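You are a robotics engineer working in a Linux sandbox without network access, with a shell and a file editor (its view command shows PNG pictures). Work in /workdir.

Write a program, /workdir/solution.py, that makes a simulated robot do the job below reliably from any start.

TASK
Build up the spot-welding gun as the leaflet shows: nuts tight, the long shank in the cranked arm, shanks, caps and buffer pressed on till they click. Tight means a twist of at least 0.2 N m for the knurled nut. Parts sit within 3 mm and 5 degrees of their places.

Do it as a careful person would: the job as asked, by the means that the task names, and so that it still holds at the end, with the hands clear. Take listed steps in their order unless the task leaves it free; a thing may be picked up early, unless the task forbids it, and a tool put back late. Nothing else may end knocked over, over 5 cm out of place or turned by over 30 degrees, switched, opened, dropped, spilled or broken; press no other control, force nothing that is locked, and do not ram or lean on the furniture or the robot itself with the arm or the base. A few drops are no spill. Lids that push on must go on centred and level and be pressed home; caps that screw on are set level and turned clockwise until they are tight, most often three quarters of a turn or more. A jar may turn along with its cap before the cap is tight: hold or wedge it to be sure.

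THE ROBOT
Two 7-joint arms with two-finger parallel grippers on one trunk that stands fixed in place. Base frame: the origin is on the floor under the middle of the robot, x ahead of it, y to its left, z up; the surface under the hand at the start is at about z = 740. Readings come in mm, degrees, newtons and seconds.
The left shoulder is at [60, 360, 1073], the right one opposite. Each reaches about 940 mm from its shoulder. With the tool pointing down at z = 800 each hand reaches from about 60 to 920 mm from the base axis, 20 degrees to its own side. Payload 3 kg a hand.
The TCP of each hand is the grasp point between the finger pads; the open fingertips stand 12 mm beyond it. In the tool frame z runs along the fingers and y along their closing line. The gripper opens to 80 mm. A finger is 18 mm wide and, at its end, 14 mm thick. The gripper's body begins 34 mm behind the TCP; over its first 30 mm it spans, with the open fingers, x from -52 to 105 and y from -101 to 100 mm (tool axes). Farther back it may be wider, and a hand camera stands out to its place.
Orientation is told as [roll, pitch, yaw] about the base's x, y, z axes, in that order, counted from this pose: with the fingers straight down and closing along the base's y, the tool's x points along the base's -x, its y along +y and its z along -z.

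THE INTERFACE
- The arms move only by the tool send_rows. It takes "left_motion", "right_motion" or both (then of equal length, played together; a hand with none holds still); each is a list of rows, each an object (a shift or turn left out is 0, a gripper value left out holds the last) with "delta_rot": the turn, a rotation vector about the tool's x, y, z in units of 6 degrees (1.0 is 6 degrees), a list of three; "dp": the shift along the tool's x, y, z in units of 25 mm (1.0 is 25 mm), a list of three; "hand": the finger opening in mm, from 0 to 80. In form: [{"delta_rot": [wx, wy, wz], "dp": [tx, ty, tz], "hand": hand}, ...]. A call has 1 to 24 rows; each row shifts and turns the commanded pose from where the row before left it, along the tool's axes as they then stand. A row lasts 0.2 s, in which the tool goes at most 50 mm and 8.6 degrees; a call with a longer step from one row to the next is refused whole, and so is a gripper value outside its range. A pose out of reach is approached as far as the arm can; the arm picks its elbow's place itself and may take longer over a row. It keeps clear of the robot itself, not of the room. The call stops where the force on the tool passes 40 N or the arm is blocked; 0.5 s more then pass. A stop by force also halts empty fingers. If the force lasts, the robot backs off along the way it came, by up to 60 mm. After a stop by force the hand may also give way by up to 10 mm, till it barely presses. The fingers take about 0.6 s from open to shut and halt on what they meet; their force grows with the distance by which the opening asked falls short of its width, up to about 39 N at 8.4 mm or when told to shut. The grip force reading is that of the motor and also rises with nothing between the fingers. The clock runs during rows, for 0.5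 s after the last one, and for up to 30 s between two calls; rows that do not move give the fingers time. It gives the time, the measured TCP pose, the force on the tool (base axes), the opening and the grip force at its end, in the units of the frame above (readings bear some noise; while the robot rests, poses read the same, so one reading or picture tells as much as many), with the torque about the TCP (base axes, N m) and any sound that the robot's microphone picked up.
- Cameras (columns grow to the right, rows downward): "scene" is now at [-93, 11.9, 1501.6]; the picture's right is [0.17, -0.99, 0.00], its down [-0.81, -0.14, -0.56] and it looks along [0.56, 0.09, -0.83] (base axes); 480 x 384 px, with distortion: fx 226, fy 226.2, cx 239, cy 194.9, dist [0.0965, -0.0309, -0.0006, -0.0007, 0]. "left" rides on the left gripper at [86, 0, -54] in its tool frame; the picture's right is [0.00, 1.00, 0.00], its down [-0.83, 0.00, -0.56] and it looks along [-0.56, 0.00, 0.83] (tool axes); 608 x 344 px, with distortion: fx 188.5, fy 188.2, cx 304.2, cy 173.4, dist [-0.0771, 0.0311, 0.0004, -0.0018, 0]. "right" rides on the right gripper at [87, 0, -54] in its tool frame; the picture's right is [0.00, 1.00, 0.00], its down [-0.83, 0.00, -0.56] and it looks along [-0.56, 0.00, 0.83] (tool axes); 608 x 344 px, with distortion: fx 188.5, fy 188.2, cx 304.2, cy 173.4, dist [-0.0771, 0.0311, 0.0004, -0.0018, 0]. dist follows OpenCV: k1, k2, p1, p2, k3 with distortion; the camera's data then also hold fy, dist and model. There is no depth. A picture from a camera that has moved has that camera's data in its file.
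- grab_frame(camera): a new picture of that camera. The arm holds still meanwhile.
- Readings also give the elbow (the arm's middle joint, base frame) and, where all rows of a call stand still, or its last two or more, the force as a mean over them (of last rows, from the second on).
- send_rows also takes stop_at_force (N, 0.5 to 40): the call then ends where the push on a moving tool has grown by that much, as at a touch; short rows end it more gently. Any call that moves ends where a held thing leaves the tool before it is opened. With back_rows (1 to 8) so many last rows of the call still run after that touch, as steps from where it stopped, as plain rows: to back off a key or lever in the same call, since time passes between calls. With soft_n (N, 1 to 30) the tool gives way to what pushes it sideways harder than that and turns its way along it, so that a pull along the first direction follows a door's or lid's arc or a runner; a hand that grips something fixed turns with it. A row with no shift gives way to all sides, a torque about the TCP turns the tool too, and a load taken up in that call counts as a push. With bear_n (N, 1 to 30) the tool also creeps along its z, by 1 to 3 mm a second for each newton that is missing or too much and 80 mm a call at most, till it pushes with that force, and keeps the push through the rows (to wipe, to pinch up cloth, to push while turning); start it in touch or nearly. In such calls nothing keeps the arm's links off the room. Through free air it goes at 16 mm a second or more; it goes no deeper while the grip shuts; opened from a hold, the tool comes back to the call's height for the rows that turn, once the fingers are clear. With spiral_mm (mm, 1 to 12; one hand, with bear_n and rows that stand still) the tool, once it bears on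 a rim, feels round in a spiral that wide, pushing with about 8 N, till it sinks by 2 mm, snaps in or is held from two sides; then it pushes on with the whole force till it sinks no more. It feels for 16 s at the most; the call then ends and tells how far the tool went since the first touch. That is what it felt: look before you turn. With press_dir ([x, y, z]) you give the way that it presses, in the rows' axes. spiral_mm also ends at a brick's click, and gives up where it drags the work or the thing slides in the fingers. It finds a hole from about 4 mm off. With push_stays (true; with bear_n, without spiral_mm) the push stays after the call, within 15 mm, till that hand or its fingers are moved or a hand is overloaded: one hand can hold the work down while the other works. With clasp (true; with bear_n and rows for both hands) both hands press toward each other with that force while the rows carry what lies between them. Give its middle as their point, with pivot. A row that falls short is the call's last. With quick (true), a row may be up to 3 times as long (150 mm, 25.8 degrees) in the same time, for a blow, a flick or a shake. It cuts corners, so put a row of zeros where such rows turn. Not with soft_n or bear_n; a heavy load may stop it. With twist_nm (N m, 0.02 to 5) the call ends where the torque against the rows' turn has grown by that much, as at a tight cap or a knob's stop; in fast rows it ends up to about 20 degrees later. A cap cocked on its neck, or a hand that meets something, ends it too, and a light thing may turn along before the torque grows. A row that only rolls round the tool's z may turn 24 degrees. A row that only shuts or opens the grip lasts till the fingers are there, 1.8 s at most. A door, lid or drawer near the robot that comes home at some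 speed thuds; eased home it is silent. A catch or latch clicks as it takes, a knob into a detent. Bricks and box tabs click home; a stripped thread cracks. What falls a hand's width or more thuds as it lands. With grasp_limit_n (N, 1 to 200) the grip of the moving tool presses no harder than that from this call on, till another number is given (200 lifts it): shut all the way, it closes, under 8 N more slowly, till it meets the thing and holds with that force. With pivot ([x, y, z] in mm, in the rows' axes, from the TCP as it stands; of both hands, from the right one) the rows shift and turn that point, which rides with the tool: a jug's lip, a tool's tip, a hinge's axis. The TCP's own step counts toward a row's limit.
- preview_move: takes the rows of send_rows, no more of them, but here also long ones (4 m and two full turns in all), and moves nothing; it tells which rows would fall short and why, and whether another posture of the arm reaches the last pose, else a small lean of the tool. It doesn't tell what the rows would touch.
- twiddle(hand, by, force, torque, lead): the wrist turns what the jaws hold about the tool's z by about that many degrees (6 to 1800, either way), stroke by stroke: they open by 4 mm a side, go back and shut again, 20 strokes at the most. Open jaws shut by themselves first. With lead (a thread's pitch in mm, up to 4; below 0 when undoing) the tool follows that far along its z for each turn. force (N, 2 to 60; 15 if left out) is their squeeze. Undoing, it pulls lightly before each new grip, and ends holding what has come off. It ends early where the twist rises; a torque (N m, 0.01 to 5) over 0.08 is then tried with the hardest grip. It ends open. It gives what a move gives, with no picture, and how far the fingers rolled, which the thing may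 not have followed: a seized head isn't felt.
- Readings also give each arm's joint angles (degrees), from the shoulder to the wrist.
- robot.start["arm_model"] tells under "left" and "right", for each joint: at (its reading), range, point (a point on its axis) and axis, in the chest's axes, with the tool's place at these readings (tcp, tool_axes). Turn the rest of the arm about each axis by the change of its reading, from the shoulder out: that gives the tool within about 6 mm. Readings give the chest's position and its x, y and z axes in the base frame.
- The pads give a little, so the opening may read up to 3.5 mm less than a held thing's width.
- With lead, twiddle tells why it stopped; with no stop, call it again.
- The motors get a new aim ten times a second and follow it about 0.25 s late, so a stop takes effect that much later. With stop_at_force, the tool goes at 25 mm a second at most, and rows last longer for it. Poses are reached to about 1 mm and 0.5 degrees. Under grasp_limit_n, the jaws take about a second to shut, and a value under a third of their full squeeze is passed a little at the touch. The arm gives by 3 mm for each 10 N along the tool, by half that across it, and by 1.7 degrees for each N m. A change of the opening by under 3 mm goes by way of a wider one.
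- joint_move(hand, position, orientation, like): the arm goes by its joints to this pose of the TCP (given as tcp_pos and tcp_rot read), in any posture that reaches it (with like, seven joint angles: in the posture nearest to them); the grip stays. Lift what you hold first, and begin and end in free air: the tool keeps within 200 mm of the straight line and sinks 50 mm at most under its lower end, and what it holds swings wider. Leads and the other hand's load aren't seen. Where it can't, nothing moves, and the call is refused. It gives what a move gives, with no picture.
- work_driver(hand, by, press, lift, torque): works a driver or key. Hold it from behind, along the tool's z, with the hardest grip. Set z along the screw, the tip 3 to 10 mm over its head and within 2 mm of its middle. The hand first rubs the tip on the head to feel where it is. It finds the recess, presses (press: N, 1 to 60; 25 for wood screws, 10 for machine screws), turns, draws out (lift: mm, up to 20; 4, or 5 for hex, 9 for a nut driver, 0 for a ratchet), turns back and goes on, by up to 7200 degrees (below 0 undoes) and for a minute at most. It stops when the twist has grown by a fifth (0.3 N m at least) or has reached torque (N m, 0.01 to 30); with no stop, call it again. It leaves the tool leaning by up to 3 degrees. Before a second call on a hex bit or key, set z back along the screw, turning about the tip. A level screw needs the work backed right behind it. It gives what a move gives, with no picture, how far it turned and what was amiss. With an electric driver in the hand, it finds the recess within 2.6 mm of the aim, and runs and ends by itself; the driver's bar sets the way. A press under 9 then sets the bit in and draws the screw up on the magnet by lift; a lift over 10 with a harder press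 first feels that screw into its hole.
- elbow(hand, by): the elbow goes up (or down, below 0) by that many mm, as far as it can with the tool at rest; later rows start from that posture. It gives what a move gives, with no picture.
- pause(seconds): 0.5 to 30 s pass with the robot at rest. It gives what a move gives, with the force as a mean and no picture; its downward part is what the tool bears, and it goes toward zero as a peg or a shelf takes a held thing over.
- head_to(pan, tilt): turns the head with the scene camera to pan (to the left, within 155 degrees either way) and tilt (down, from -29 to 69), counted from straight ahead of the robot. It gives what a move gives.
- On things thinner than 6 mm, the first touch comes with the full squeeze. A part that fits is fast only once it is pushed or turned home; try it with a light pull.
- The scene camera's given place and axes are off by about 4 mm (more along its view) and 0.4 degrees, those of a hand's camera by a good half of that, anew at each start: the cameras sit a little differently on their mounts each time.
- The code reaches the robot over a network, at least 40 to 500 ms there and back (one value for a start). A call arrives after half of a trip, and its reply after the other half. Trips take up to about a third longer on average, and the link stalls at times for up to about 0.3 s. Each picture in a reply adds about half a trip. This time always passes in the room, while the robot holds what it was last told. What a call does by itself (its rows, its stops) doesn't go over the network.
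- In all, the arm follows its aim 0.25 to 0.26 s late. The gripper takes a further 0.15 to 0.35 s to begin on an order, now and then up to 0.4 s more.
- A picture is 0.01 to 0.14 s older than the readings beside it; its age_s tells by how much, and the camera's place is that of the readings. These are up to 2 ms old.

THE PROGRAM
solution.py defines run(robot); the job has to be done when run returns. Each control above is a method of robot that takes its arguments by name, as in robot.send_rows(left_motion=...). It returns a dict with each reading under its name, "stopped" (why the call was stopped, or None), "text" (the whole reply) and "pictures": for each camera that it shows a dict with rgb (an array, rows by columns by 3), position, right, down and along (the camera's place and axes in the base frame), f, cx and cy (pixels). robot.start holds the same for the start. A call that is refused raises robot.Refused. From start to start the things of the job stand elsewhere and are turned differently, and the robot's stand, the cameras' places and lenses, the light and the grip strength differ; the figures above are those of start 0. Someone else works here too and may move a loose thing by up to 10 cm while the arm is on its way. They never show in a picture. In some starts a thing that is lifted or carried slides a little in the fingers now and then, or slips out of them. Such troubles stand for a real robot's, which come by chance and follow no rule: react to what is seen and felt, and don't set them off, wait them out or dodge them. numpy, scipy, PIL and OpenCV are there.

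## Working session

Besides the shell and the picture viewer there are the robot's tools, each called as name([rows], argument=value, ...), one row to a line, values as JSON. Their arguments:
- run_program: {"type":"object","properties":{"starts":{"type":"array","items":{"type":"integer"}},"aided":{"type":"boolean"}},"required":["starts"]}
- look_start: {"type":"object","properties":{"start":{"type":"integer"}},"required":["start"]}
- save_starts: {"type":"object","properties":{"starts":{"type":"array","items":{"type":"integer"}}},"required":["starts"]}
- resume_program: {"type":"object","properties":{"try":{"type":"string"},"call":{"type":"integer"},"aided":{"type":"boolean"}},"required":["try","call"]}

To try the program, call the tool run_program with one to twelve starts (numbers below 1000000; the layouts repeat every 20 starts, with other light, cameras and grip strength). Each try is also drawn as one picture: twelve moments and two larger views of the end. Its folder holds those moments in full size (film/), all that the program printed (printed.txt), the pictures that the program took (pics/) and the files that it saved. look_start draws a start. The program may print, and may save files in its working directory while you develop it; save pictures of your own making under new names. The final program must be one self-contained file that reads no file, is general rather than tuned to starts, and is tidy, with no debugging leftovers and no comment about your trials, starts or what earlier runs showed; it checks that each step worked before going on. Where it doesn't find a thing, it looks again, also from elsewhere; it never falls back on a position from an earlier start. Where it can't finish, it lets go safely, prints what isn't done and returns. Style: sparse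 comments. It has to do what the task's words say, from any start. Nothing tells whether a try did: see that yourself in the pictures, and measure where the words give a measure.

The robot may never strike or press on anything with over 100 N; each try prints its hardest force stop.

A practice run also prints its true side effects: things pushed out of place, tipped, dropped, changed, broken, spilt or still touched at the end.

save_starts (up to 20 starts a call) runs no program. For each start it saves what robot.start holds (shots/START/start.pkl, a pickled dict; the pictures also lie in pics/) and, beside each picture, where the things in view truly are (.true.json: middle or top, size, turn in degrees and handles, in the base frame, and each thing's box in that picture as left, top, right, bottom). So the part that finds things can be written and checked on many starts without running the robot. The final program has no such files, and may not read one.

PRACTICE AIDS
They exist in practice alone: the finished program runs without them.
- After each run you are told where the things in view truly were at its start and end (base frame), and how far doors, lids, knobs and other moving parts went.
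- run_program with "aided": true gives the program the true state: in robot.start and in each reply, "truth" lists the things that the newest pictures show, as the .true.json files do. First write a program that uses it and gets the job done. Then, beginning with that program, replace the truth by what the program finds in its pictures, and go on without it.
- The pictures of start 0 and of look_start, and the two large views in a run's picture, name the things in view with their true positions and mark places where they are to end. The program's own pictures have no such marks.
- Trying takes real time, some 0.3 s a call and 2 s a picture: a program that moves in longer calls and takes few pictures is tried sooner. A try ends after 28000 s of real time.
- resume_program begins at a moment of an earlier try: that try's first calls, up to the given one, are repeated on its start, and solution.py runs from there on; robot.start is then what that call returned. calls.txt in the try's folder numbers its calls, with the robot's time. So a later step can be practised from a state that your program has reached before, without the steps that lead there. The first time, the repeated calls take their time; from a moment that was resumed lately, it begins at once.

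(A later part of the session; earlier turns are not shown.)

```bash
cd /workdir; cat src/e_plan.py src/f_move.py src/k_steps.py
```

```text
# ---------------------------------------------------------------- the bench and the ways to take hold of things

def at(x, y, z, yaw=0):
    return shift(x, y, z) @ turn(Z, yaw)


def across(angle):
    return turn(Z, angle)[:3, 0]


# Where a part is pinched: the point, the closing line (None on a round part), the width there,
# how far the fingertips may go past the point, and a cost for the less handy ones.
HOLDS = {
    'straight arm': [((x, 0, 10), Y, 16, 7, abs(x + 65) / 20) for x in (-65, -50, -80, -95)],
    'clamp plate': [((x, 0, 5), Y, 24, 4, abs(x) / 12) for x in (0, -12, 12, -22, 22)] + [((0, 0, 5), X, 66, 4, 2)],
    'nut': [((0, 0, 10), None, 25.2, 6, 0), ((0, 0, 11.5), None, 25.2, 3, 2)],
    'buffer': [((0, 0, 11), None, 18, 7, 0), ((0, 0, 13), None, 18, 4, 1.5), ((0, 0, 5), None, 18, 4, 3)],
    'washer': [((0, 0, 2.4), None, 34, 2, 0)],
    'sleeve': [((0, 0, 21), None, 19.6, 8, 0), ((0, 0, 25), None, 19.6, 4, 1.5)],
    'cranked arm': [((*s * across(151)[:2], 10), across(61), 37.4 - s / 8, 7, abs(s - 48) / 10) for s in (48, 41, 56)],
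    'large bush': [((0, 0, 22), None, 30, 4, 0), ((0, 0, 5), None, 17.4, 4, 2)],
    'small bush': [((0, 0, 12), None, 20, 4, 0), ((0, 0, 2), None, 11.4, 3, 3)],
    'pin': [((0, 0, 33), None, 18, 4, 0)],
    'side plate': [((x, 0, 5), Y, 32, 4, abs(x) / 12) for x in (0, -12, 12, -24, 24)],
    'shunt': [((-87, 10.3, 7), across(46), 14, 5.5, 0), ((-76, 3.7, 7), across(70), 14, 5.5, 0.5),
              ((-94, 20.7, 7), across(22), 14, 5.5, 0.5)],
    'short shank': [((0, 0, 27), None, 16, 4, 0)],
    'long shank': [((0, 0, 33), None, 16, 4, 0)],
    'cap': [((0, 0, 8), None, 16, 4, 0)],
}
ROUND = {name for name, holds in HOLDS.items() if holds[0][1] is None}
TWO_WAY = {'clamp plate', 'side plate'}
# The tilts at which a part can lie, the handiest first.
RESTS = {'nut': (0, 90, 180), 'buffer': (0, 90, 180), 'sleeve': (0, 90), 'large bush': (0, 73, 180), 'small bush': (0, 67, 180),
         'pin': (0, 85, 180), 'short shank': (90,), 'long shank': (90,), 'cap': (90, 0, 180)}
# How far over its seat a part may be let go.
DROPS = {'washer': (0, 8, 14), 'sleeve': (0, 6), 'large bush': (3,), 'small bush': (3,), 'pin': (1,)}
PITCHES = (0, 10, -10, 18, -18, 25, -25, 32, -31, 39, -36, 45, 52)


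class Part:
    def __init__(self, name, pose):
        self.name, self.shape, self.pose = name, SHAPES[name], pose
        self.fitted = False

    @property
    def centre(self):
        return apply(self.pose, self.shape.centre)

    @property
    def floor(self):
        return apply(self.pose, self.shape.points)[:, 2].min()

    @property
    def lying(self):
        return self.name in ROUND and abs(self.pose[2, 2]) < 0.8

    def overlaps(self, other):
        return any(b.shape.distance(apply(inv(b.pose) @ a.pose, [s.centre for s in a.shape.solids])).min() < 2
                   for a, b in ((self, other), (other, self)))


@functools.cache
def part_bulk(name):
    return Bulk([(s, np.eye(4)) for s in SHAPES[name].solids])


class Bench:
    def __init__(self, gun, tray, leaflet):
        self.gun, self.tray, self.leaflet = gun, tray, leaflet
        self.outline, self.parts = None, []

    def things(self, without=None):
        fixed = [(GUN, self.gun), (TRAY, self.tray), (LEAFLET, self.leaflet)]
        return fixed + [(p.shape, p.pose) for p in self.parts if p is not without]

    def obstacles(self, near, reach, without=None, above=0):
        """The solids within reach of a point that stand higher than a level."""
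        placed = [(s, T) for shape, T in self.things(without) for s in shape.solids
                  if norm(apply(T, s.centre) - near) < reach + s.radius and apply(T, s.points)[:, 2].max() > above]
        return Bulk(placed or [(LEAFLET.solids[0], self.leaflet)])

    def margin(self, part, T):
        """How far inside the bench's edges the part would be."""
        return -self.outline.distance(apply(T, part.shape.points)).max()

    @contextlib.contextmanager
    def supposing(self, part, pose):
        before, part.pose = part.pose, pose
        yield
        part.pose = before


def spun_to(pose, direction):
    """The pose of a round part, turned about its own axis till its y lies toward the direction."""
    return pose @ turn(Z, heading(direction @ pose[:3, :3]) - 90)


def on_bench(shape, T, level=BENCH_LEVEL):
    return shift(0, 0, level - apply(T, shape.points)[:, 2].min()) @ T


def crowding(clearance, least=1.0):
    return np.inf if clearance < least else 4 * (max(0, 9 - clearance) / 8) ** 2


def effort(arm, T):
    strain = arm.strain(T)
    return np.inf if strain > 1 else 3 * strain ** 2


def cheapest(options, count=None):
    return sorted((o for o in options if o[0] < np.inf), key=lambda o: o[0])[:count]


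class Grip:
    """One way to take a part: the tool's pose, the opening on the way in, and the part's pose in the tool."""

    def __init__(self, arm, part, pose, tool, width, cost):
        self.arm, self.part, self.tool, self.width, self.cost = arm, part, tool, width, cost
        self.held = inv(tool) @ (spun_to(pose, tool[:3, 1]) if part.name in ROUND else pose)
        self.key = arm.name, (self.held * (20, 20, 20, 0.5)).round().astype(int).tobytes()
        self.opening = None


def grip_poses(part, pose, point, closing):
    """The tool's poses with its fingers on either side of the point, and the cost of their lean."""
    axis = pose[:3, 2]
    if closing is not None:
        yaws = heading(pose[:3, :3] @ closing) + np.array([-90, 90])
    else:
        yaws = heading(axis) + np.array([0, 180]) if part.lying else range(0, 360, 15)
    for yaw, pitch, roll in itertools.product(yaws, PITCHES, (0, 8, -8, 16, -16) if part.lying else (0,)):
        yield turned_about(tool_pose(point, yaw, pitch), point, axis, roll), (pitch / 28) ** 2 + 0.3 * (pitch < 0) + abs(roll) / 8


def grips(arms, part):
    poses, floor = [part.pose], part.floor
    if part.name == 'sleeve' and part.lying:
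        poses.append(turned_about(part.pose, part.centre, Z, 180))
    for pose, (point, closing, width, past, cost) in itertools.product(poses, HOLDS[part.name]):
        for tool, lean in grip_poses(part, pose, apply(pose, point), closing):
            corner = 9 * abs(tool[2, 0]) + (width / 2 + 18) * abs(tool[2, 1])
            depth = min(past, (tool[2, 3] - floor - 0.7 - corner) / -tool[2, 2])
            if depth > (2 if part.lying else -1):
                tool = tool @ shift(0, 0, depth - 12)
                for arm in arms:
                    total = cost + lean + (past - depth) / 4 + effort(arm, tool) + arm.awkwardness(tool)
                    if total < np.inf:
                        yield Grip(arm, part, pose, tool, width, total)


def room_cost(around, floor, tool, width, slack):
    """The cost of the hand's nearness to other things, and the widest of the openings that is safe there."""
    best = np.inf, width + slack[-1]
    if hand_bulk(None).lowest(tool) > floor + 3:
        for extra in slack:
            cost = crowding(around.clearance(hand_bulk(round(width + extra)), tool)) + (slack[0] - extra) / 6
            best = min(best, (cost, width + extra))
            if cost < 0.5:
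                break
    return best


def grip_room(around, grip):
    part = grip.part
    if part.name in ROUND and hand_bulk(round(grip.width + 2)).clearance(part_bulk(part.name), grip.held) < 0.3:
        return np.inf
    cost, grip.opening = room_cost(around, part.floor, grip.tool, grip.width, (14, 9, 5))
    return cost


def free_grips(bench, arms, part):
    """The grips that have room, with their costs, roughly the best first."""
    around = bench.obstacles(part.centre, 260, part, part.floor + 1)
    for grip in sorted(grips(arms, part), key=lambda g: g.cost):
        cost = grip.cost + grip_room(around, grip)
        if cost < np.inf:
            yield cost, grip


def best_way_in(grip, held, target, around):
    """The cost of bringing the held part to its place, the part's pose there, and how far over it to let go."""
    name, options, best = grip.part.name, [], (np.inf, None, 0)
    for spin in range(0, 360, 15) if name in ROUND else (0, 180) if name in TWO_WAY else (0,):
        tool = target @ turn(Z, spin) @ inv(held)
        lean = angle_between(tool[:3, 2], -Z)
        if lean < 70 and abs(tool[2, 1]) < 0.55:
            options.append((effort(grip.arm, tool) + (lean / 40) ** 2 + 6 * abs(tool[2, 1]) + grip.arm.awkwardness(tool), tool))
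    for (cost, tool), drop in itertools.product(cheapest(options), DROPS.get(name, (0,))):
        if cost + drop / 8 < best[0]:
            cost += drop / 8 + room_cost(around, BENCH_LEVEL, shift(0, 0, drop + 2) @ tool, grip.width, (7,))[0] / 2
            if cost < best[0]:
                best = cost, tool @ held, drop
    return best


def plan_direct(bench, arms, part, target, bound=np.inf):
    """The cost of the best grip that both lifts the part and brings it to the target, and that grip."""
    here = bench.obstacles(part.centre, 260, part, part.floor + 1)
    there = bench.obstacles(target[:3, 3], 330, part)
    ways, best = {}, (bound, None)
    for grip in sorted(grips(arms, part), key=lambda g: g.cost):
        if grip.cost >= best[0]:
            break
        if grip.key not in ways:
            ways[grip.key] = best_way_in(grip, grip.held, target, there)[0]
        if grip.cost + ways[grip.key] < best[0]:
            best = min(best, (grip.cost + ways[grip.key] + grip_room(here, grip), grip), key=lambda o: o[0])
    return best if best[1] else (np.inf, None)


def set_downs(name, width, held):
    """How the held part can be set on the bench: the cost, its pose when let go, and the pose it comes to rest in."""
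    shape, options = SHAPES[name], []
    for rank, rest in enumerate(RESTS.get(name, (0,))[:2]):
        leeway = 0 if name not in ROUND or (name, rest) == ('pin', 0) else 32 if rest else 18
        for side, off in itertools.product((1, -1), range(-leeway, leeway + 1, 2)):
            T = on_bench(shape, turn(Y, side * (rest + off)) @ shift(-shape.centre))
            tool = T @ inv(held)
            body = hand_bulk(None).lowest(tool) - BENCH_LEVEL
            if body > 3.5 and hand_bulk(round(width + 8)).lowest(tool) > BENCH_LEVEL + 0.3:
                cost = 9 * rank + (off / 12) ** 2 + crowding(body) / 2 + 2 * (1 + tool[2, 2])
                options.append((cost, T, on_bench(shape, turn(Y, side * rest) @ shift(-shape.centre))))
    return cheapest(options, 1)


def free_spots(bench, arms, part, near):
    P = level_grid(200, 900, -600, 800, BENCH_LEVEL + 4, 25).reshape(-1, 3)
    room = np.min([shape.distance(apply(inv(T), P)) for shape, T in bench.things(part)] + [-bench.outline.distance(P)], 0)
    need = min(part.shape.radius, 50) + 22
    options = [(sum(min(effort(arm, tool_pose(p)), 4) for arm in arms) + norm(p - near) / 250 + 4 * need / r, p)
               for p, r in zip(P, room) if r > need]
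    spots = []
    for _, p in cheapest(options):
        if all(norm(p - q) > 45 for q in spots):
            spots.append(p)
    return [p * (1, 1, 0) for p in spots]


def best_set_down(bench, arms, grip, held, target, onward):
    """A free spot for the held part: the cost, its pose when let go and at rest. onward() rates the pose at rest."""
    part, options = grip.part, []
    around = bench.obstacles(target[:3, 3], 2000, part)
    for cost, T, rest in set_downs(part.name, grip.width, held):
        for rank, spot in enumerate(free_spots(bench, arms, part, target[:3, 3])):
            placings = [at(*spot, yaw) for yaw in range(0, 360, 30)]
            placings = cheapest((effort(grip.arm, S @ T @ inv(held)) + grip.arm.awkwardness(S @ T @ inv(held)), S) for S in placings)
            roomy = [(c, S) for c, S in placings if bench.margin(part, S @ T) > 18 and around.clearance(part_bulk(part.name), S @ T) > 15
                     and around.clearance(hand_bulk(round(grip.width + 14)), S @ T @ inv(held)) > 8]
            for c, S in roomy[:1] if part.name in ROUND and rest[2, 2] > 0.9 else roomy[::3]:
                with bench.supposing(part, S @ rest):
                    options.append((cost + c + rank / 10 + onward(), S @ T, S @ rest))
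            if len(cheapest(options)) >= 4 or len(options) > 24:
                break
    return min(options + [(np.inf, None, None)], key=lambda o: o[0])


def grip_cost(bench, arms, part):
    return min([cost for cost, _ in itertools.islice(free_grips(bench, arms, part), 6)] + [np.inf])


def onward_cost(bench, arms, part, target):
    return min(plan_direct(bench, arms, part, target, 12)[0], 9 + grip_cost(bench, arms, part))


def plan_relay(bench, arms, part, target):
    """The cost of the best grip for setting the part down the right way up and in easier reach, and that grip."""
    seen, options = {}, []
    for cost, grip in free_grips(bench, arms, part):
        if grip.key not in seen:
            seen[grip.key] = set_downs(part.name, grip.width, grip.held)
        options += [(cost + way[0], cost, grip) for way in seen[grip.key]]
    for _, cost, grip in cheapest(options, 3):
        cost += best_set_down(bench, arms, grip, grip.held, target, lambda: onward_cost(bench, arms, part, target))[0]
        if cost < np.inf:
            return cost, grip
    return np.inf, None


def plan_drag(bench, arms, part, target):
    """For a part that lies too tight for the fingers: the cost, arm, tool pose and shift to slide it out by a fingertip."""
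    around = bench.obstacles(part.centre, 420, part, part.floor + 1)
    point = apply(part.pose, HOLDS[part.name][0][0]) if part.name not in ROUND else part.centre
    top = 200 - min(s.entry(apply(inv(part.pose), point + (6, 0, 200)), -part.pose[2:3, :3])[0] for s in part.shape.solids) + point[2]
    presses = []
    for arm, yaw, pitch in itertools.product(arms, range(0, 360, 15), (0, 12, -12, 22, -22, 32)):
        tool = tool_pose((*point[:2], top + 9 * abs(np.sin(np.radians(pitch)))), yaw, pitch) @ shift(0, 0, -12)
        cost = effort(arm, tool) + arm.awkwardness(tool) + (pitch / 20) ** 2
        if cost < np.inf:
            presses.append((cost + room_cost(around, part.floor, tool, 0, (2,))[0], arm, tool))
    ways = heading(part.pose[:3, 2]) + np.array([0, 180]) if part.lying else range(0, 360, 30)
    start, options = min(around.clearance(part_bulk(part.name), part.pose), 8), []
    for way in ways:
        usable = cheapest(presses, 25)
        for length in range(15, 211, 15):
            move = shift(length * across(way))
            usable = [(c, arm, tool) for c, arm, tool in usable
                      if arm.strain(move @ tool) < 1 and around.clearance(hand_bulk(2), move @ tool) > 1]
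            room = around.clearance(part_bulk(part.name), move @ part.pose)
            if not usable or room < start - 1.5 or bench.margin(part, move @ part.pose) < 15:
                break
            if length % 30 == 0:
                with bench.supposing(part, move @ part.pose):
                    cost = grip_cost(bench, arms, part)
                options.append((usable[0][0] + cost + length / 60 + crowding(room / 2, -5), *usable[0][1:], move))
                if cost < 1.5:
                    break
    return min(options + [(np.inf,)], key=lambda o: o[0])


def at_height(T, z):
    return shift(0, 0, z - T[2, 3]) @ T


def route(bench, arm, goal, gap, load=None, held=None):
    """A way up, round and down to the goal that keeps the hand and its load clear of everything."""
    start = arm.aim
    around = bench.obstacles(goal[:3, 3], 2000, load)
    moving = [(s, np.eye(4)) for s in finger_solids(gap) + HAND_BODY]
    moving = Bulk(moving + ([(s, held) for s in load.shape.solids] if load else []))
    best = -np.inf, None
    for height, inward in sorted(itertools.product((70, 100, 135, 170, 230, 320, 400), (0, 60, 120, -60)),
                                 key=lambda o: o[0] + 1.5 * abs(o[1])):
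        A, B = (at_height(T, max(T[2, 3], BENCH_LEVEL + height)) for T in (start, goal))
        swing = eased(arm.arc(A, B, inward), 42)
        room = min(min(around.clearance(moving, T), moving.lowest(T) - BENCH_LEVEL - 15) for T in [A] + swing)
        room -= 100 * max(0, max(map(arm.strain, swing)) - max(0.9, arm.strain(start), arm.strain(goal)))
        if room > best[0]:
            rise = straight(start, A, 30) if A[2, 3] > start[2, 3] + 1 else []
            sink = straight(B, goal, 30) if B[2, 3] > goal[2, 3] + 1 else []
            best = room, rise + swing + sink
        if room > 18:
            break
    return best[1]


def vantage(bench, arm, point, distance, swing=0):
    """The cost and pose for a look at a point, from the shoulder's side or swung round from there."""
    wish = heading(point - arm.shoulder) + swing
    options = []
    for turned, pitch, farther in itertools.product(range(-180, 180, 30), (0, 15, 30), (0, 50)):
        T = tool_pose(point, wish + turned, pitch) @ shift(-CAMERA - (distance + farther) * SIGHT)
        options.append((2 * effort(arm, T) + abs(turned) / 60 + pitch / 20 + farther / 40, T))
    around = bench.obstacles(point, 500)
    for cost, T in sorted(options, key=lambda o: o[0]):
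        if cost < np.inf and around.clearance(hand_bulk(80), T) > 20:
            eye = apply(T, CAMERA)
            if not GUN.blocks(apply(inv(bench.gun), eye), apply(inv(bench.gun), [point + 12 * Z]))[0] or point[2] > BENCH_LEVEL + 30:
                return cost, T
    return np.inf, None


# ---------------------------------------------------------------- the leaflet's steps

# The part, what it sits on, its pose there, how far it slides on, and how it is made fast.
Step = collections.namedtuple('Step', 'name host seat slide fixing', defaults=[None])
STEPS = [
    Step('straight arm', 'gun', at(-6, -100, 35), 46),
    Step('clamp plate', 'gun', at(-6, -100, 55), 26),
    Step('nut', 'gun', at(-6, -100, 65), 16, 'screw'),
    Step('buffer', 'gun', at(*PEG, 34.5), 13, 'click'),
    Step('washer', 'gun', at(0, 0, 30), 56),
    Step('sleeve', 'gun', at(64, 0, 30), 56),
    Step('cranked arm', 'gun', at(0, 0, 35), 51),
    Step('large bush', 'gun', at(0, 0, 35), 51),
    Step('small bush', 'cranked arm', at(*LINK, 10), 10),
    Step('pin', 'cranked arm', at(*LINK, -4), 28),
    Step('side plate', 'gun', at(32, 0, 60), 26),
    Step('nut', 'gun', at(0, 0, 70), 16, 'screw'),
    Step('nut', 'gun', at(64, 0, 70), 16, 'screw'),
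    Step('shunt', 'gun', at(38, -54, 55), 20),
    Step('nut', 'gun', at(38, -54, 59.2), 16, 'screw'),
    Step('nut', 'cranked arm', at(*CRANK_STUD, 24.2), 16, 'screw'),
    Step('short shank', 'straight arm', shift(-167, -3.3, 10) @ turn(X, -90), 15.3, 'click'),
    Step('long shank', 'cranked arm', shift(-173, 39.3, 10) @ turn(X, 90), 15.3, 'click'),
    Step('cap', 'short shank', shift(0, 0, 29.9), 7.5, 'click'),
    Step('cap', 'long shank', shift(0, 0, 43.9), 7.5, 'click'),
]
KIT = [step.name for step in STEPS]


def host_pose(bench, step):
    return bench.gun if step.host == 'gun' else next(p.pose for p in bench.parts if p.fitted and p.name == step.host)


def choose(bench, arms, parts, target):
    """What to do next to bring one of the parts to the target: ('fit' or 'relay', grip), ('drag', part, ...) or None."""
    best = np.inf, None
    for part in sorted(parts, key=lambda p: -p.pose[2, 2] * 500 + norm(p.centre - target[:3, 3])):
        cost, grip = plan_direct(bench, arms, part, target, best[0] - 0.5)
        if grip:
            best = cost, ('fit', grip)
    for part in parts:
        if best[0] > 9:
            cost, grip = plan_relay(bench, arms, part, target)
            best = min(best, (cost + 4, ('relay', grip)), key=lambda o: o[0])
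        if best[0] > 9 and (part.lying or part.name not in ROUND) and grip_cost(bench, arms, part) > 6:
            cost, *drag = plan_drag(bench, arms, part, target)
            best = min(best, (cost + 6 + 9 * part.lying, ('drag', part, *drag)), key=lambda o: o[0])
    return best
```

```bash
cd /workdir; cat src/g_find.py src/h_parts.py src/m_job.py
```

```text
# ---------------------------------------------------------------- finding things

HUES = {'red': (0, 13), 'copper': (37, 13), 'brass': (76, 13), 'green': (137, 22)}


def ramp(v, low, high):
    return np.clip((v - low) / (high - low), 0, 1)


def bench_colour(views):
    P = level_grid(300, 850, -450, 700, BENCH_LEVEL, 10).reshape(-1, 3)
    colours = np.vstack([v.sample(v.project(P[v.sees(P)])) for v in views if v.sees(P).any()])
    blueness = np.log(colours[:, 2] + 4) - np.log(colours[:, 0] + 4)
    return np.median(colours[blueness > np.percentile(blueness, 60)], 0)


def paint_maps(view, paints):
    """How well each pixel matches each paint, with the bench's blue as the white balance."""
    r, g, b = np.log((view.img + 4) / (view.balance + 4).astype(np.float32)).transpose(2, 0, 1)
    light, u, v = (r + g + b) / 3, r - g - 0.14, g - b - 0.135
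    strength, hue = ramp(np.hypot(u, v), 0.12, 0.26), np.degrees(np.arctan2(v, u))
    blue = ramp(-(u + v) * 0.707, 0.05, 0.13) * (1 - ramp(np.abs(u - v), 0.12, 0.25))
    neutral = (1 - blue) * (1 - strength)
    maps = {'bench': blue, 'steel': neutral, 'grey': neutral, 'black': neutral * ramp(-light, -0.1, 0.15),
            'white': neutral * ramp(light, 0.3, 0.6), 'silver': neutral * ramp(light, -0.1, 0.3)}
    if 'grey' in paints and view.expected is not None:
        shaded = ramp(cv2.dilate(light, np.ones((31, 31))) - light, 0.2, 0.45)
        maps['grey'] = neutral * np.where(view.expected == PAINTS.index('bench'), 1, shaded)
    for paint in set(paints) & set(HUES):
        maps[paint] = strength * np.exp(-0.5 * (wrap(hue - HUES[paint][0]) / HUES[paint][1]) ** 4)
    return np.dstack([maps[paint] for paint in paints]).astype(np.float32)


def probe_search(views, probes, poses):
    """The pose at which groups of points (paint, weight, points) fall best on their paints."""
    total = np.zeros(len(poses))
    for view in views:
        maps = paint_maps(view, [paint for paint, _, _ in probes])
        placed = inv(view.T) @ poses
        for k, (_, weight, P) in enumerate(probes):
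            uv = view.pixels((P @ placed[:, :3, :3].transpose(0, 2, 1) + placed[:, None, :3, 3]).astype(np.float32))
            total += weight * np.where(view.holds(uv), view.sample(uv, maps[..., k].copy()), 0.3).mean(1)
    return poses[total.argmax()]


def pose_grid(centre, reach, step, turns):
    offsets = level_grid(-reach[0], reach[0], -reach[1], reach[1], 0, step).reshape(-1, 3)
    poses = np.repeat([centre @ turn(Z, a) for a in turns], len(offsets), 0)
    poses[:, :3, 3] += np.tile(offsets, (len(turns), 1))
    return poses


def rim(x0, x1, y0, y1, z=0, spacing=25):
    return outline_mark([(x0, y0, z), (x1, y0, z), (x1, y1, z), (x0, y1, z)], spacing)[0]


def leaflet_points(u, t):
    return np.array([(a, 162 * b, 263 * b) for a in u for b in t])


GUN_PROBES = [('steel', 1, rim(-138, 160, -114, 79, 9)), ('bench', 1, rim(-156, 180, -133, 98)),
              ('copper', 0.4, np.array([(x, -100, 35) for x in range(-30, 75, 12)] + [(x, -54, 55) for x in (32, 55, 75)]))]
TRAY_PROBES = [('white', 1, rim(-88, 88, -87, 87, 8)), ('white', -1, rim(-104, 104, -103, 103, 4)),
               ('copper', 0.3, np.array([(x, y, 16) for x in CRADLES for y in (-65, -57)]))]
LEAFLET_PROBES = [('white', 1, np.vstack([leaflet_points(range(-200, 201, 25), [0.02]),
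                                          leaflet_points((-205, 205), np.arange(0.05, 1, 0.1))])),
                  ('white', -1, np.vstack([leaflet_points(range(-200, 201, 25), [-0.04]),
                                           leaflet_points((-224, 224), np.arange(0.05, 1, 0.1))]))]


def coarse_pose(views, probes, guess, reach, turns):
    T = probe_search(views, probes, pose_grid(guess, reach, 12, range(-turns, turns + 1, 6)))
    return probe_search(views, probes, pose_grid(T, (12, 12), 3, np.arange(-6, 6.1, 1.5)))


def find_fixtures(views):
    gun = coarse_pose(views, GUN_PROBES, at(620, 100, BENCH_LEVEL, -90), (300, 300), 24)
    tray = coarse_pose(views, TRAY_PROBES, gun @ shift(330, 0, 0), (200, 180), 30)
    leaflet = coarse_pose(views, LEAFLET_PROBES, gun @ shift(-40, 160, 0), (90, 200), 24)
    return gun, tray, leaflet


def calibrate(views, gun, tray):
    """Fits the camera's seat on the hand together with the poses of gun and tray."""
    def poses(x):
        return twist(x[:6]), gun @ at(*x[6:10]), tray @ at(x[10], x[11], x[8], x[12])

    def scene(x):
        mount, gun, tray = poses(x)
        return [(v, v.given @ mount, shape, T) for v in views for shape, T in ((GUN, gun), (TRAY, tray))]

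    mount, gun, tray = poses(align(scene, (2, 2, 3, 0.2, 0.2, 0.2, 9, 9, 0.3, 3, 9, 9, 3), (8, 6, 4, 3, 2, 1.5, 1.5)))
    for view in views:
        view.T = view.given @ mount
    return mount, gun, tray


def closer_pose(views, probes, T):
    return probe_search(views, probes, pose_grid(T, (28, 28), 4, range(-6, 7, 2)))


# The paints in front of which each paint does not show.
HIDDEN_BY = {'copper': ['copper'], 'brass': ['brass'], 'red': ['red'], 'green': ['green'], 'black': ['black', 'grey'],
             'grey': ['grey', 'black', 'silver', 'steel'], 'silver': ['grey', 'silver', 'steel', 'white']}
BORES = {'sleeve': 6, 'washer': 6, 'large bush': 6, 'small bush': 4.2, 'nut': 4.2}
CELL = 4


def paints_of(shape):
    return sorted({s.paint for s in shape.solids} & set(HIDDEN_BY))


def evidence(view, paints):
    """For each paint and pixel: whether it shows, and whether it could be told from the known things there."""
    telling = [~np.isin(view.expected, [PAINTS.index(p) for p in HIDDEN_BY[paint] + [None]]) for paint in paints]
    telling = np.dstack([cv2.erode(t.astype(np.float32), np.ones((5, 5))) for t in telling])
    return paint_maps(view, paints), telling


def bench_outline(views):
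    """The bench top, as a solid over all the ground that the pictures show in its colour."""
    P = level_grid(100, 1200, -800, 1000, BENCH_LEVEL, 8)
    votes = np.zeros(P.shape[:2], np.float32)
    for view in views:
        ok = view.sees(P.reshape(-1, 3)).reshape(votes.shape) & (norm(P - view.eye) < 600)
        votes[ok] += view.sample(view.project(P[ok]), paint_maps(view, ['bench'])[..., 0]) - 0.5
    solid = cv2.morphologyEx((votes > 0.2).astype(np.uint8), cv2.MORPH_OPEN, np.ones((4, 4)))
    _, labels, stats, _ = cv2.connectedComponentsWithStats(solid)
    return Solid(prism(P[np.isin(labels, np.flatnonzero(stats[1:, 4] > 400) + 1)][:, :2], 0, 2000), edges=False)


class Volume:
    """Cells of the space over the bench, each with the pictures' agreement that a paint is there."""

    def __init__(self, views, paints, outline, centre, reach, height):
        low = np.maximum(centre - reach, outline.points.min(0))
        high = np.minimum(centre + reach, outline.points.max(0))
        ground = level_grid(low[0], high[0], low[1], high[1], BENCH_LEVEL + CELL / 2, CELL)
        self.size = (*ground.shape[:2], height // CELL)
        self.P = (ground[:, :, None] + CELL * np.outer(range(self.size[2]), Z)).reshape(-1, 3).astype(np.float32)
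        over_bench = np.repeat(outline.distance(ground) < 0, self.size[2])
        doubt, weight = np.zeros((2, len(paints), len(self.P)), np.float32)
        for view in views:
            index = np.flatnonzero(over_bench & (norm(self.P - view.eye.astype(np.float32)) < 400))
            uv, distance = view.project(self.P[index]), norm(self.P[index] - view.eye)
            ok = view.holds(uv) & (distance < view.sample(uv, view.depth) + 2)
            index, uv, nearness = index[ok], uv[ok], (200 / distance[ok]) ** 2
            shows, telling = evidence(view, paints)
            for k in range(len(paints)):
                w = view.sample(uv, telling[..., k].copy()) * nearness
                doubt[k, index] += w * (1 - view.sample(uv, shows[..., k].copy()))
                weight[k, index] += w
        self.cells = dict(zip(paints, np.exp(-3 * doubt / (weight + 1e-3)) * weight / (weight + 0.1)))

    def remove(self, part):
        ground = self.P[::self.size[2]] * (1, 1, 0)
        distance = np.min([part.shape.distance(apply(inv(part.pose), ground + z * Z)) for z in (part.floor + 4, part.centre[2])], 0)
        for cells in self.cells.values():
            cells[np.repeat(distance < 7, self.size[2])] = 0

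    def matches(self, name, rotation):
        """The scores and places at which the part, so turned, fills cells of its paints and has none around it."""
        groups = template(name, rotation)
        paint, inside, _ = groups[0]
        anchor = inside[norm(inside - inside.mean(0)).argmin()]
        strides = np.array([self.size[1] * self.size[2], self.size[2], 1])
        index = np.flatnonzero(self.cells[paint] > 0.4)
        level = index % self.size[2] - anchor[2]
        ok = (level >= 0) & (level + max(g[1][:, 2].max() for g in groups) < self.size[2])
        index, score = index[ok], -0.01 * level[ok]
        for paint, inside, around in groups:
            for probes, weight in ((inside, 1), (around, -1)):
                score += weight / len(groups) * self.cells[paint].take(index[:, None] + (probes - anchor) @ strides, mode='clip').mean(1)
        return score, self.P[index] - CELL * (anchor + Z / 2)


def standing(name, rotation):
    """The part's pose, so turned, with its middle over the origin and its lowest point at zero."""
    shape, T = SHAPES[name], turn(Z, rotation[1]) @ turn(X, rotation[0])
    return shift(*-apply(T, shape.centre)[:2], -apply(T, shape.points)[:, 2].min()) @ T


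@functools.cache
def template(name, rotation):
    shape, T = SHAPES[name], standing(name, rotation)
    corners = apply(T, shape.points) / CELL
    low, high = np.floor(corners.min(0) - (2, 2, 0)).astype(int), np.ceil(corners.max(0) + (3, 3, 0)).astype(int)
    cells = np.indices(high - low).reshape(3, -1).T + low
    P = apply(inv(T), (cells + Z / 2) * CELL)
    distances = np.array([s.distance(P) for s in shape.solids])
    groups = []
    for paint in paints_of(shape):
        own = distances[[s.paint == paint for s in shape.solids]].min(0)
        inside = cells[(own < 0.5) & (norm(P[:, :2]) >= BORES.get(name, 0))]
        around = cells[(own < 8) & (distances.min(0) > 3.5) & (cells[:, 2] >= inside[:, 2].min()) & (cells[:, 2] <= inside[:, 2].max())]
        groups.append((paint, *(np.random.default_rng(0).permutation(c)[:70] for c in (inside, around))))
    return groups


def rotations(name):
    if name not in ROUND:
        return [(0, yaw) for yaw in range(0, 180 if name in TWO_WAY else 360, 5)]
    return [(tilt, yaw) for tilt in RESTS.get(name, (0,)) for yaw in (range(0, 360, 20) if tilt % 180 else (0,))]


def candidates(volume, name, count):
    """The likeliest poses of a part: for each of a few places, the best of each way to lie there."""
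    found = []
    for rotation in rotations(name):
        score, places = volume.matches(name, rotation)
        for _ in range(count):
            if len(score) and score.max() > 0.15:
                k = score.argmax()
                found.append((score[k], rotation, places[k]))
                score[norm((places - places[k])[:, :2]) < 18] = 0
    found.sort(key=lambda f: -f[0])
    for _ in range(count):
        here = [f for f in found if norm((f[2] - found[0][2])[:2]) < 18]
        found = found and [f for f in found if norm((f[2] - found[0][2])[:2]) >= 18]
        taken = []
        for score, (tilt, yaw), place in here:
            alike = [y for t, y in taken if t == tilt]
            if score > here[0][0] - 0.3 and len(alike) < 2 and all(abs(wrap(y - yaw)) > 70 for y in alike):
                taken.append((tilt, yaw))
                yield shift(place) @ standing(name, (tilt, yaw))


def rested(shape, T, things):
    """The pose brought onto each surface under the part that is near enough to bear it."""
    floor, under = apply(T, shape.points)[:, 2].min(), apply(T, shape.centre)
    levels = set()
    for other, pose in things:
        for solid in other.solids:
            top = apply(pose, solid.points)[:, 2].max()
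            if abs(top - floor) < 10 and solid.distance(apply(inv(pose), [(*under[:2], top - 0.5)]))[0] < 0:
                levels.add(round(top, 1))
    levels = levels or [BENCH_LEVEL if floor < BENCH_LEVEL + 10 else floor]
    return [shift(0, 0, level - floor) @ T for level in levels]


def nearest_views(views, point, count):
    seeing = [v for v in views if v.sees(point[None], border=8)[0]]
    return sorted(seeing, key=lambda v: norm(v.eye - point))[:count]


def paint_score(views, shape, T):
    """The share of the part's outline with its paint on the inside, less that with the paint outside too."""
    paints, total, count = paints_of(shape), 0.0, 1e-6
    for view in views:
        uv = [view.project(apply(T, s.points)) for s in shape.solids]
        low = np.clip(np.vstack(uv).min(0).astype(int) - 8, 0, view.size)
        high = np.clip(np.vstack(uv).max(0).astype(int) + 9, 0, view.size)
        if (high - low).min() < 8:
            continue
        window = view.window(low, high)
        shows, telling = evidence(window, paints)
        in_sight = window.depth > norm(apply(T, shape.centre) - view.eye) - shape.radius / 3
        masks = np.zeros((len(uv), *in_sight.shape), np.uint8)
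        for mask, points in zip(masks, uv):
            cv2.fillConvexPoly(mask, cv2.convexHull(((points - low) * 8).astype(np.int32)), 1, shift=3)
        whole = cv2.dilate(masks.max(0), np.ones((3, 3)))
        for k, paint in enumerate(paints):
            own = masks[[s.paint == paint for s in shape.solids]].max(0)
            inside = cv2.erode(own, np.ones((3, 3))) * telling[..., k] * in_sight
            outside = cv2.dilate(own, np.ones((11, 11))) * (1 - whole) * telling[..., k] * in_sight
            total += (inside * shows[..., k]).sum()
            count += inside.sum() + (outside * shows[..., k]).sum()
    return total / count


def refined(views, name, T, doubt, others=()):
    """The pose that fits the pictures best near T, and how well it fits."""
    shape = SHAPES[name]
    upright = name in ROUND and abs(T[2, 2]) > 0.95
    spread = (doubt, doubt, 0.3, 0, 0, 0 if upright else doubt * 90 / shape.radius)
    T = fit(views, shape, T, spread, (5, 3, 2, 1.5) if doubt > 2 else (2.5, 1.5, 1.5), others)
    return T, np.sqrt(edge_score(views, shape, T, others)[0]) * paint_score(views, shape, T)


def sightings(volume, views, things, name, count):
    found = []
    for T in [T for guess in candidates(volume, name, count) for T in rested(SHAPES[name], guess, things)]:
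        near = nearest_views(views, apply(T, SHAPES[name].centre), 4)
        if near:
            part = Part(name, T)
            part.pose, quality = refined(near, name, T, 3)
            found.append((quality + 0.05 * (T[2, 2] > 0.99), part))
    return found


def identify(bench, views, names, centre, reach, height=48):
    """Looks for the named parts among what the bench's known things do not explain; the surest go first."""
    for view in views:
        view.expect(bench.things())
    paints = sorted({paint for name in names for paint in paints_of(SHAPES[name])})
    volume = Volume(views, paints, bench.outline, centre, reach, height)
    names, parts = list(names), []
    for least, large in ((0.5, True), (0.7, False), (0.6, False), (0.52, False), (0.42, True), (0.45, False)):
        found = [f for name in set(names) if (name not in ROUND) == large
                 for f in sightings(volume, views, bench.things(), name, 1 if large else names.count(name) + 2)]
        for quality, part in sorted(found, key=lambda f: -f[0]):
            if quality > least and part.name in names and not any(part.overlaps(other) for other in parts):
                part.pose, part.quality = refined(nearest_views(views, part.centre, 7), part.name, part.pose, 3)
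                parts.append(part)
                names.remove(part.name)
                volume.remove(part)
    return parts


# ---------------------------------------------------------------- the job

# Points of the gun frame to look at: x, y, z, the camera's distance and its swing round the point.
CALIBRATION_LOOKS = {
    'left': [(-20, -40, 35, 250, 0), (-20, -60, 35, 165, 60), (20, -20, 35, 190, -65), (-60, 0, 35, 175, 170)],
    'right': [(120, -40, 35, 250, 0), (60, -70, 35, 170, -55), (180, 0, 35, 200, 70), (300, 0, 35, 170, -170)],
}
SURVEY_LOOKS = {
    'left': [(-230, 90, 0, 230, 0), (-450, 80, 0, 240, 0), (-470, -150, 0, 240, 0), (-250, -150, 0, 230, 0), (-40, -210, 0, 230, 0)],
    'right': [(240, 150, 0, 220, 0), (450, 130, 0, 230, 0), (480, -80, 0, 230, 0), (330, -60, 0, 190, 0), (430, -270, 0, 230, 0),
              (260, -230, 0, 220, 0), (100, -190, 0, 220, 0)],
}


class Job:
    def __init__(self, robot):
        self.robot = robot
        self.arms = [Arm(robot, 'left'), Arm(robot, 'right')]
        self.bench = None

    def rest_pose(self, arm):
        return tool_pose((310, 540 * arm.side, 1040), -10 * arm.side)

    def travel(self, arm, goal, gap, load=None, held=None):
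        for other in self.arms:
            if other is not arm and not other.parked:
                other.parked = other.send(route(self.bench, other, self.rest_pose(other), 30), 30)
        arm.parked = False
        if abs(arm.joints[2]) > 45:
            arm.call('elbow', by=300)
        return arm.send(route(self.bench, arm, goal, gap, load, held), None if load else gap)

    def look_at(self, arm, point, distance, swing=0):
        pose = vantage(self.bench, arm, point, distance, swing)[1]
        if pose is None or not self.travel(arm, pose, 80):
            return []
        return [arm.look()]

    def tour(self, arm, looks):
        return [view for *point, distance, swing in looks
                for view in self.look_at(arm, apply(self.bench.gun, point), distance, swing)]

    def survey(self):
        for arm in self.arms:
            arm.parked = arm.send(eased(arm.arc(arm.aim, self.rest_pose(arm)), 42))
        scene = View(self.robot.grab_frame(camera='scene')['pictures']['scene'])
        scene.balance = bench_colour([scene])
        self.bench = Bench(*find_fixtures([scene]))
        bench, views = self.bench, []
        for arm in self.arms[::-1]:
            own = self.tour(arm, CALIBRATION_LOOKS[arm.name] + SURVEY_LOOKS[arm.name])
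            arm.balance = bench_colour(own)
            for view in own:
                view.balance = arm.balance
            if not views:
                bench.gun, bench.tray = closer_pose(own, GUN_PROBES, bench.gun), closer_pose(own, TRAY_PROBES, bench.tray)
                arm.mount, bench.gun, bench.tray = calibrate(own, bench.gun, bench.tray)
            else:
                arm.mount, gun, _ = calibrate(own, bench.gun, bench.tray)
                arm.rebase(bench.gun[:3, 3] - gun[:3, 3], own)
            views += own
        bench.leaflet = fit(views, LEAFLET, closer_pose(views, LEAFLET_PROBES, bench.leaflet), (9, 9, 0, 0, 0, 3), (8, 5, 3, 2),
                            [(GUN, bench.gun)])
        bench.outline = bench_outline(views)
        bench.parts = identify(bench, views, KIT, bench.gun[:3, 3], 800)


def run(robot):
    Job(robot).survey()
```

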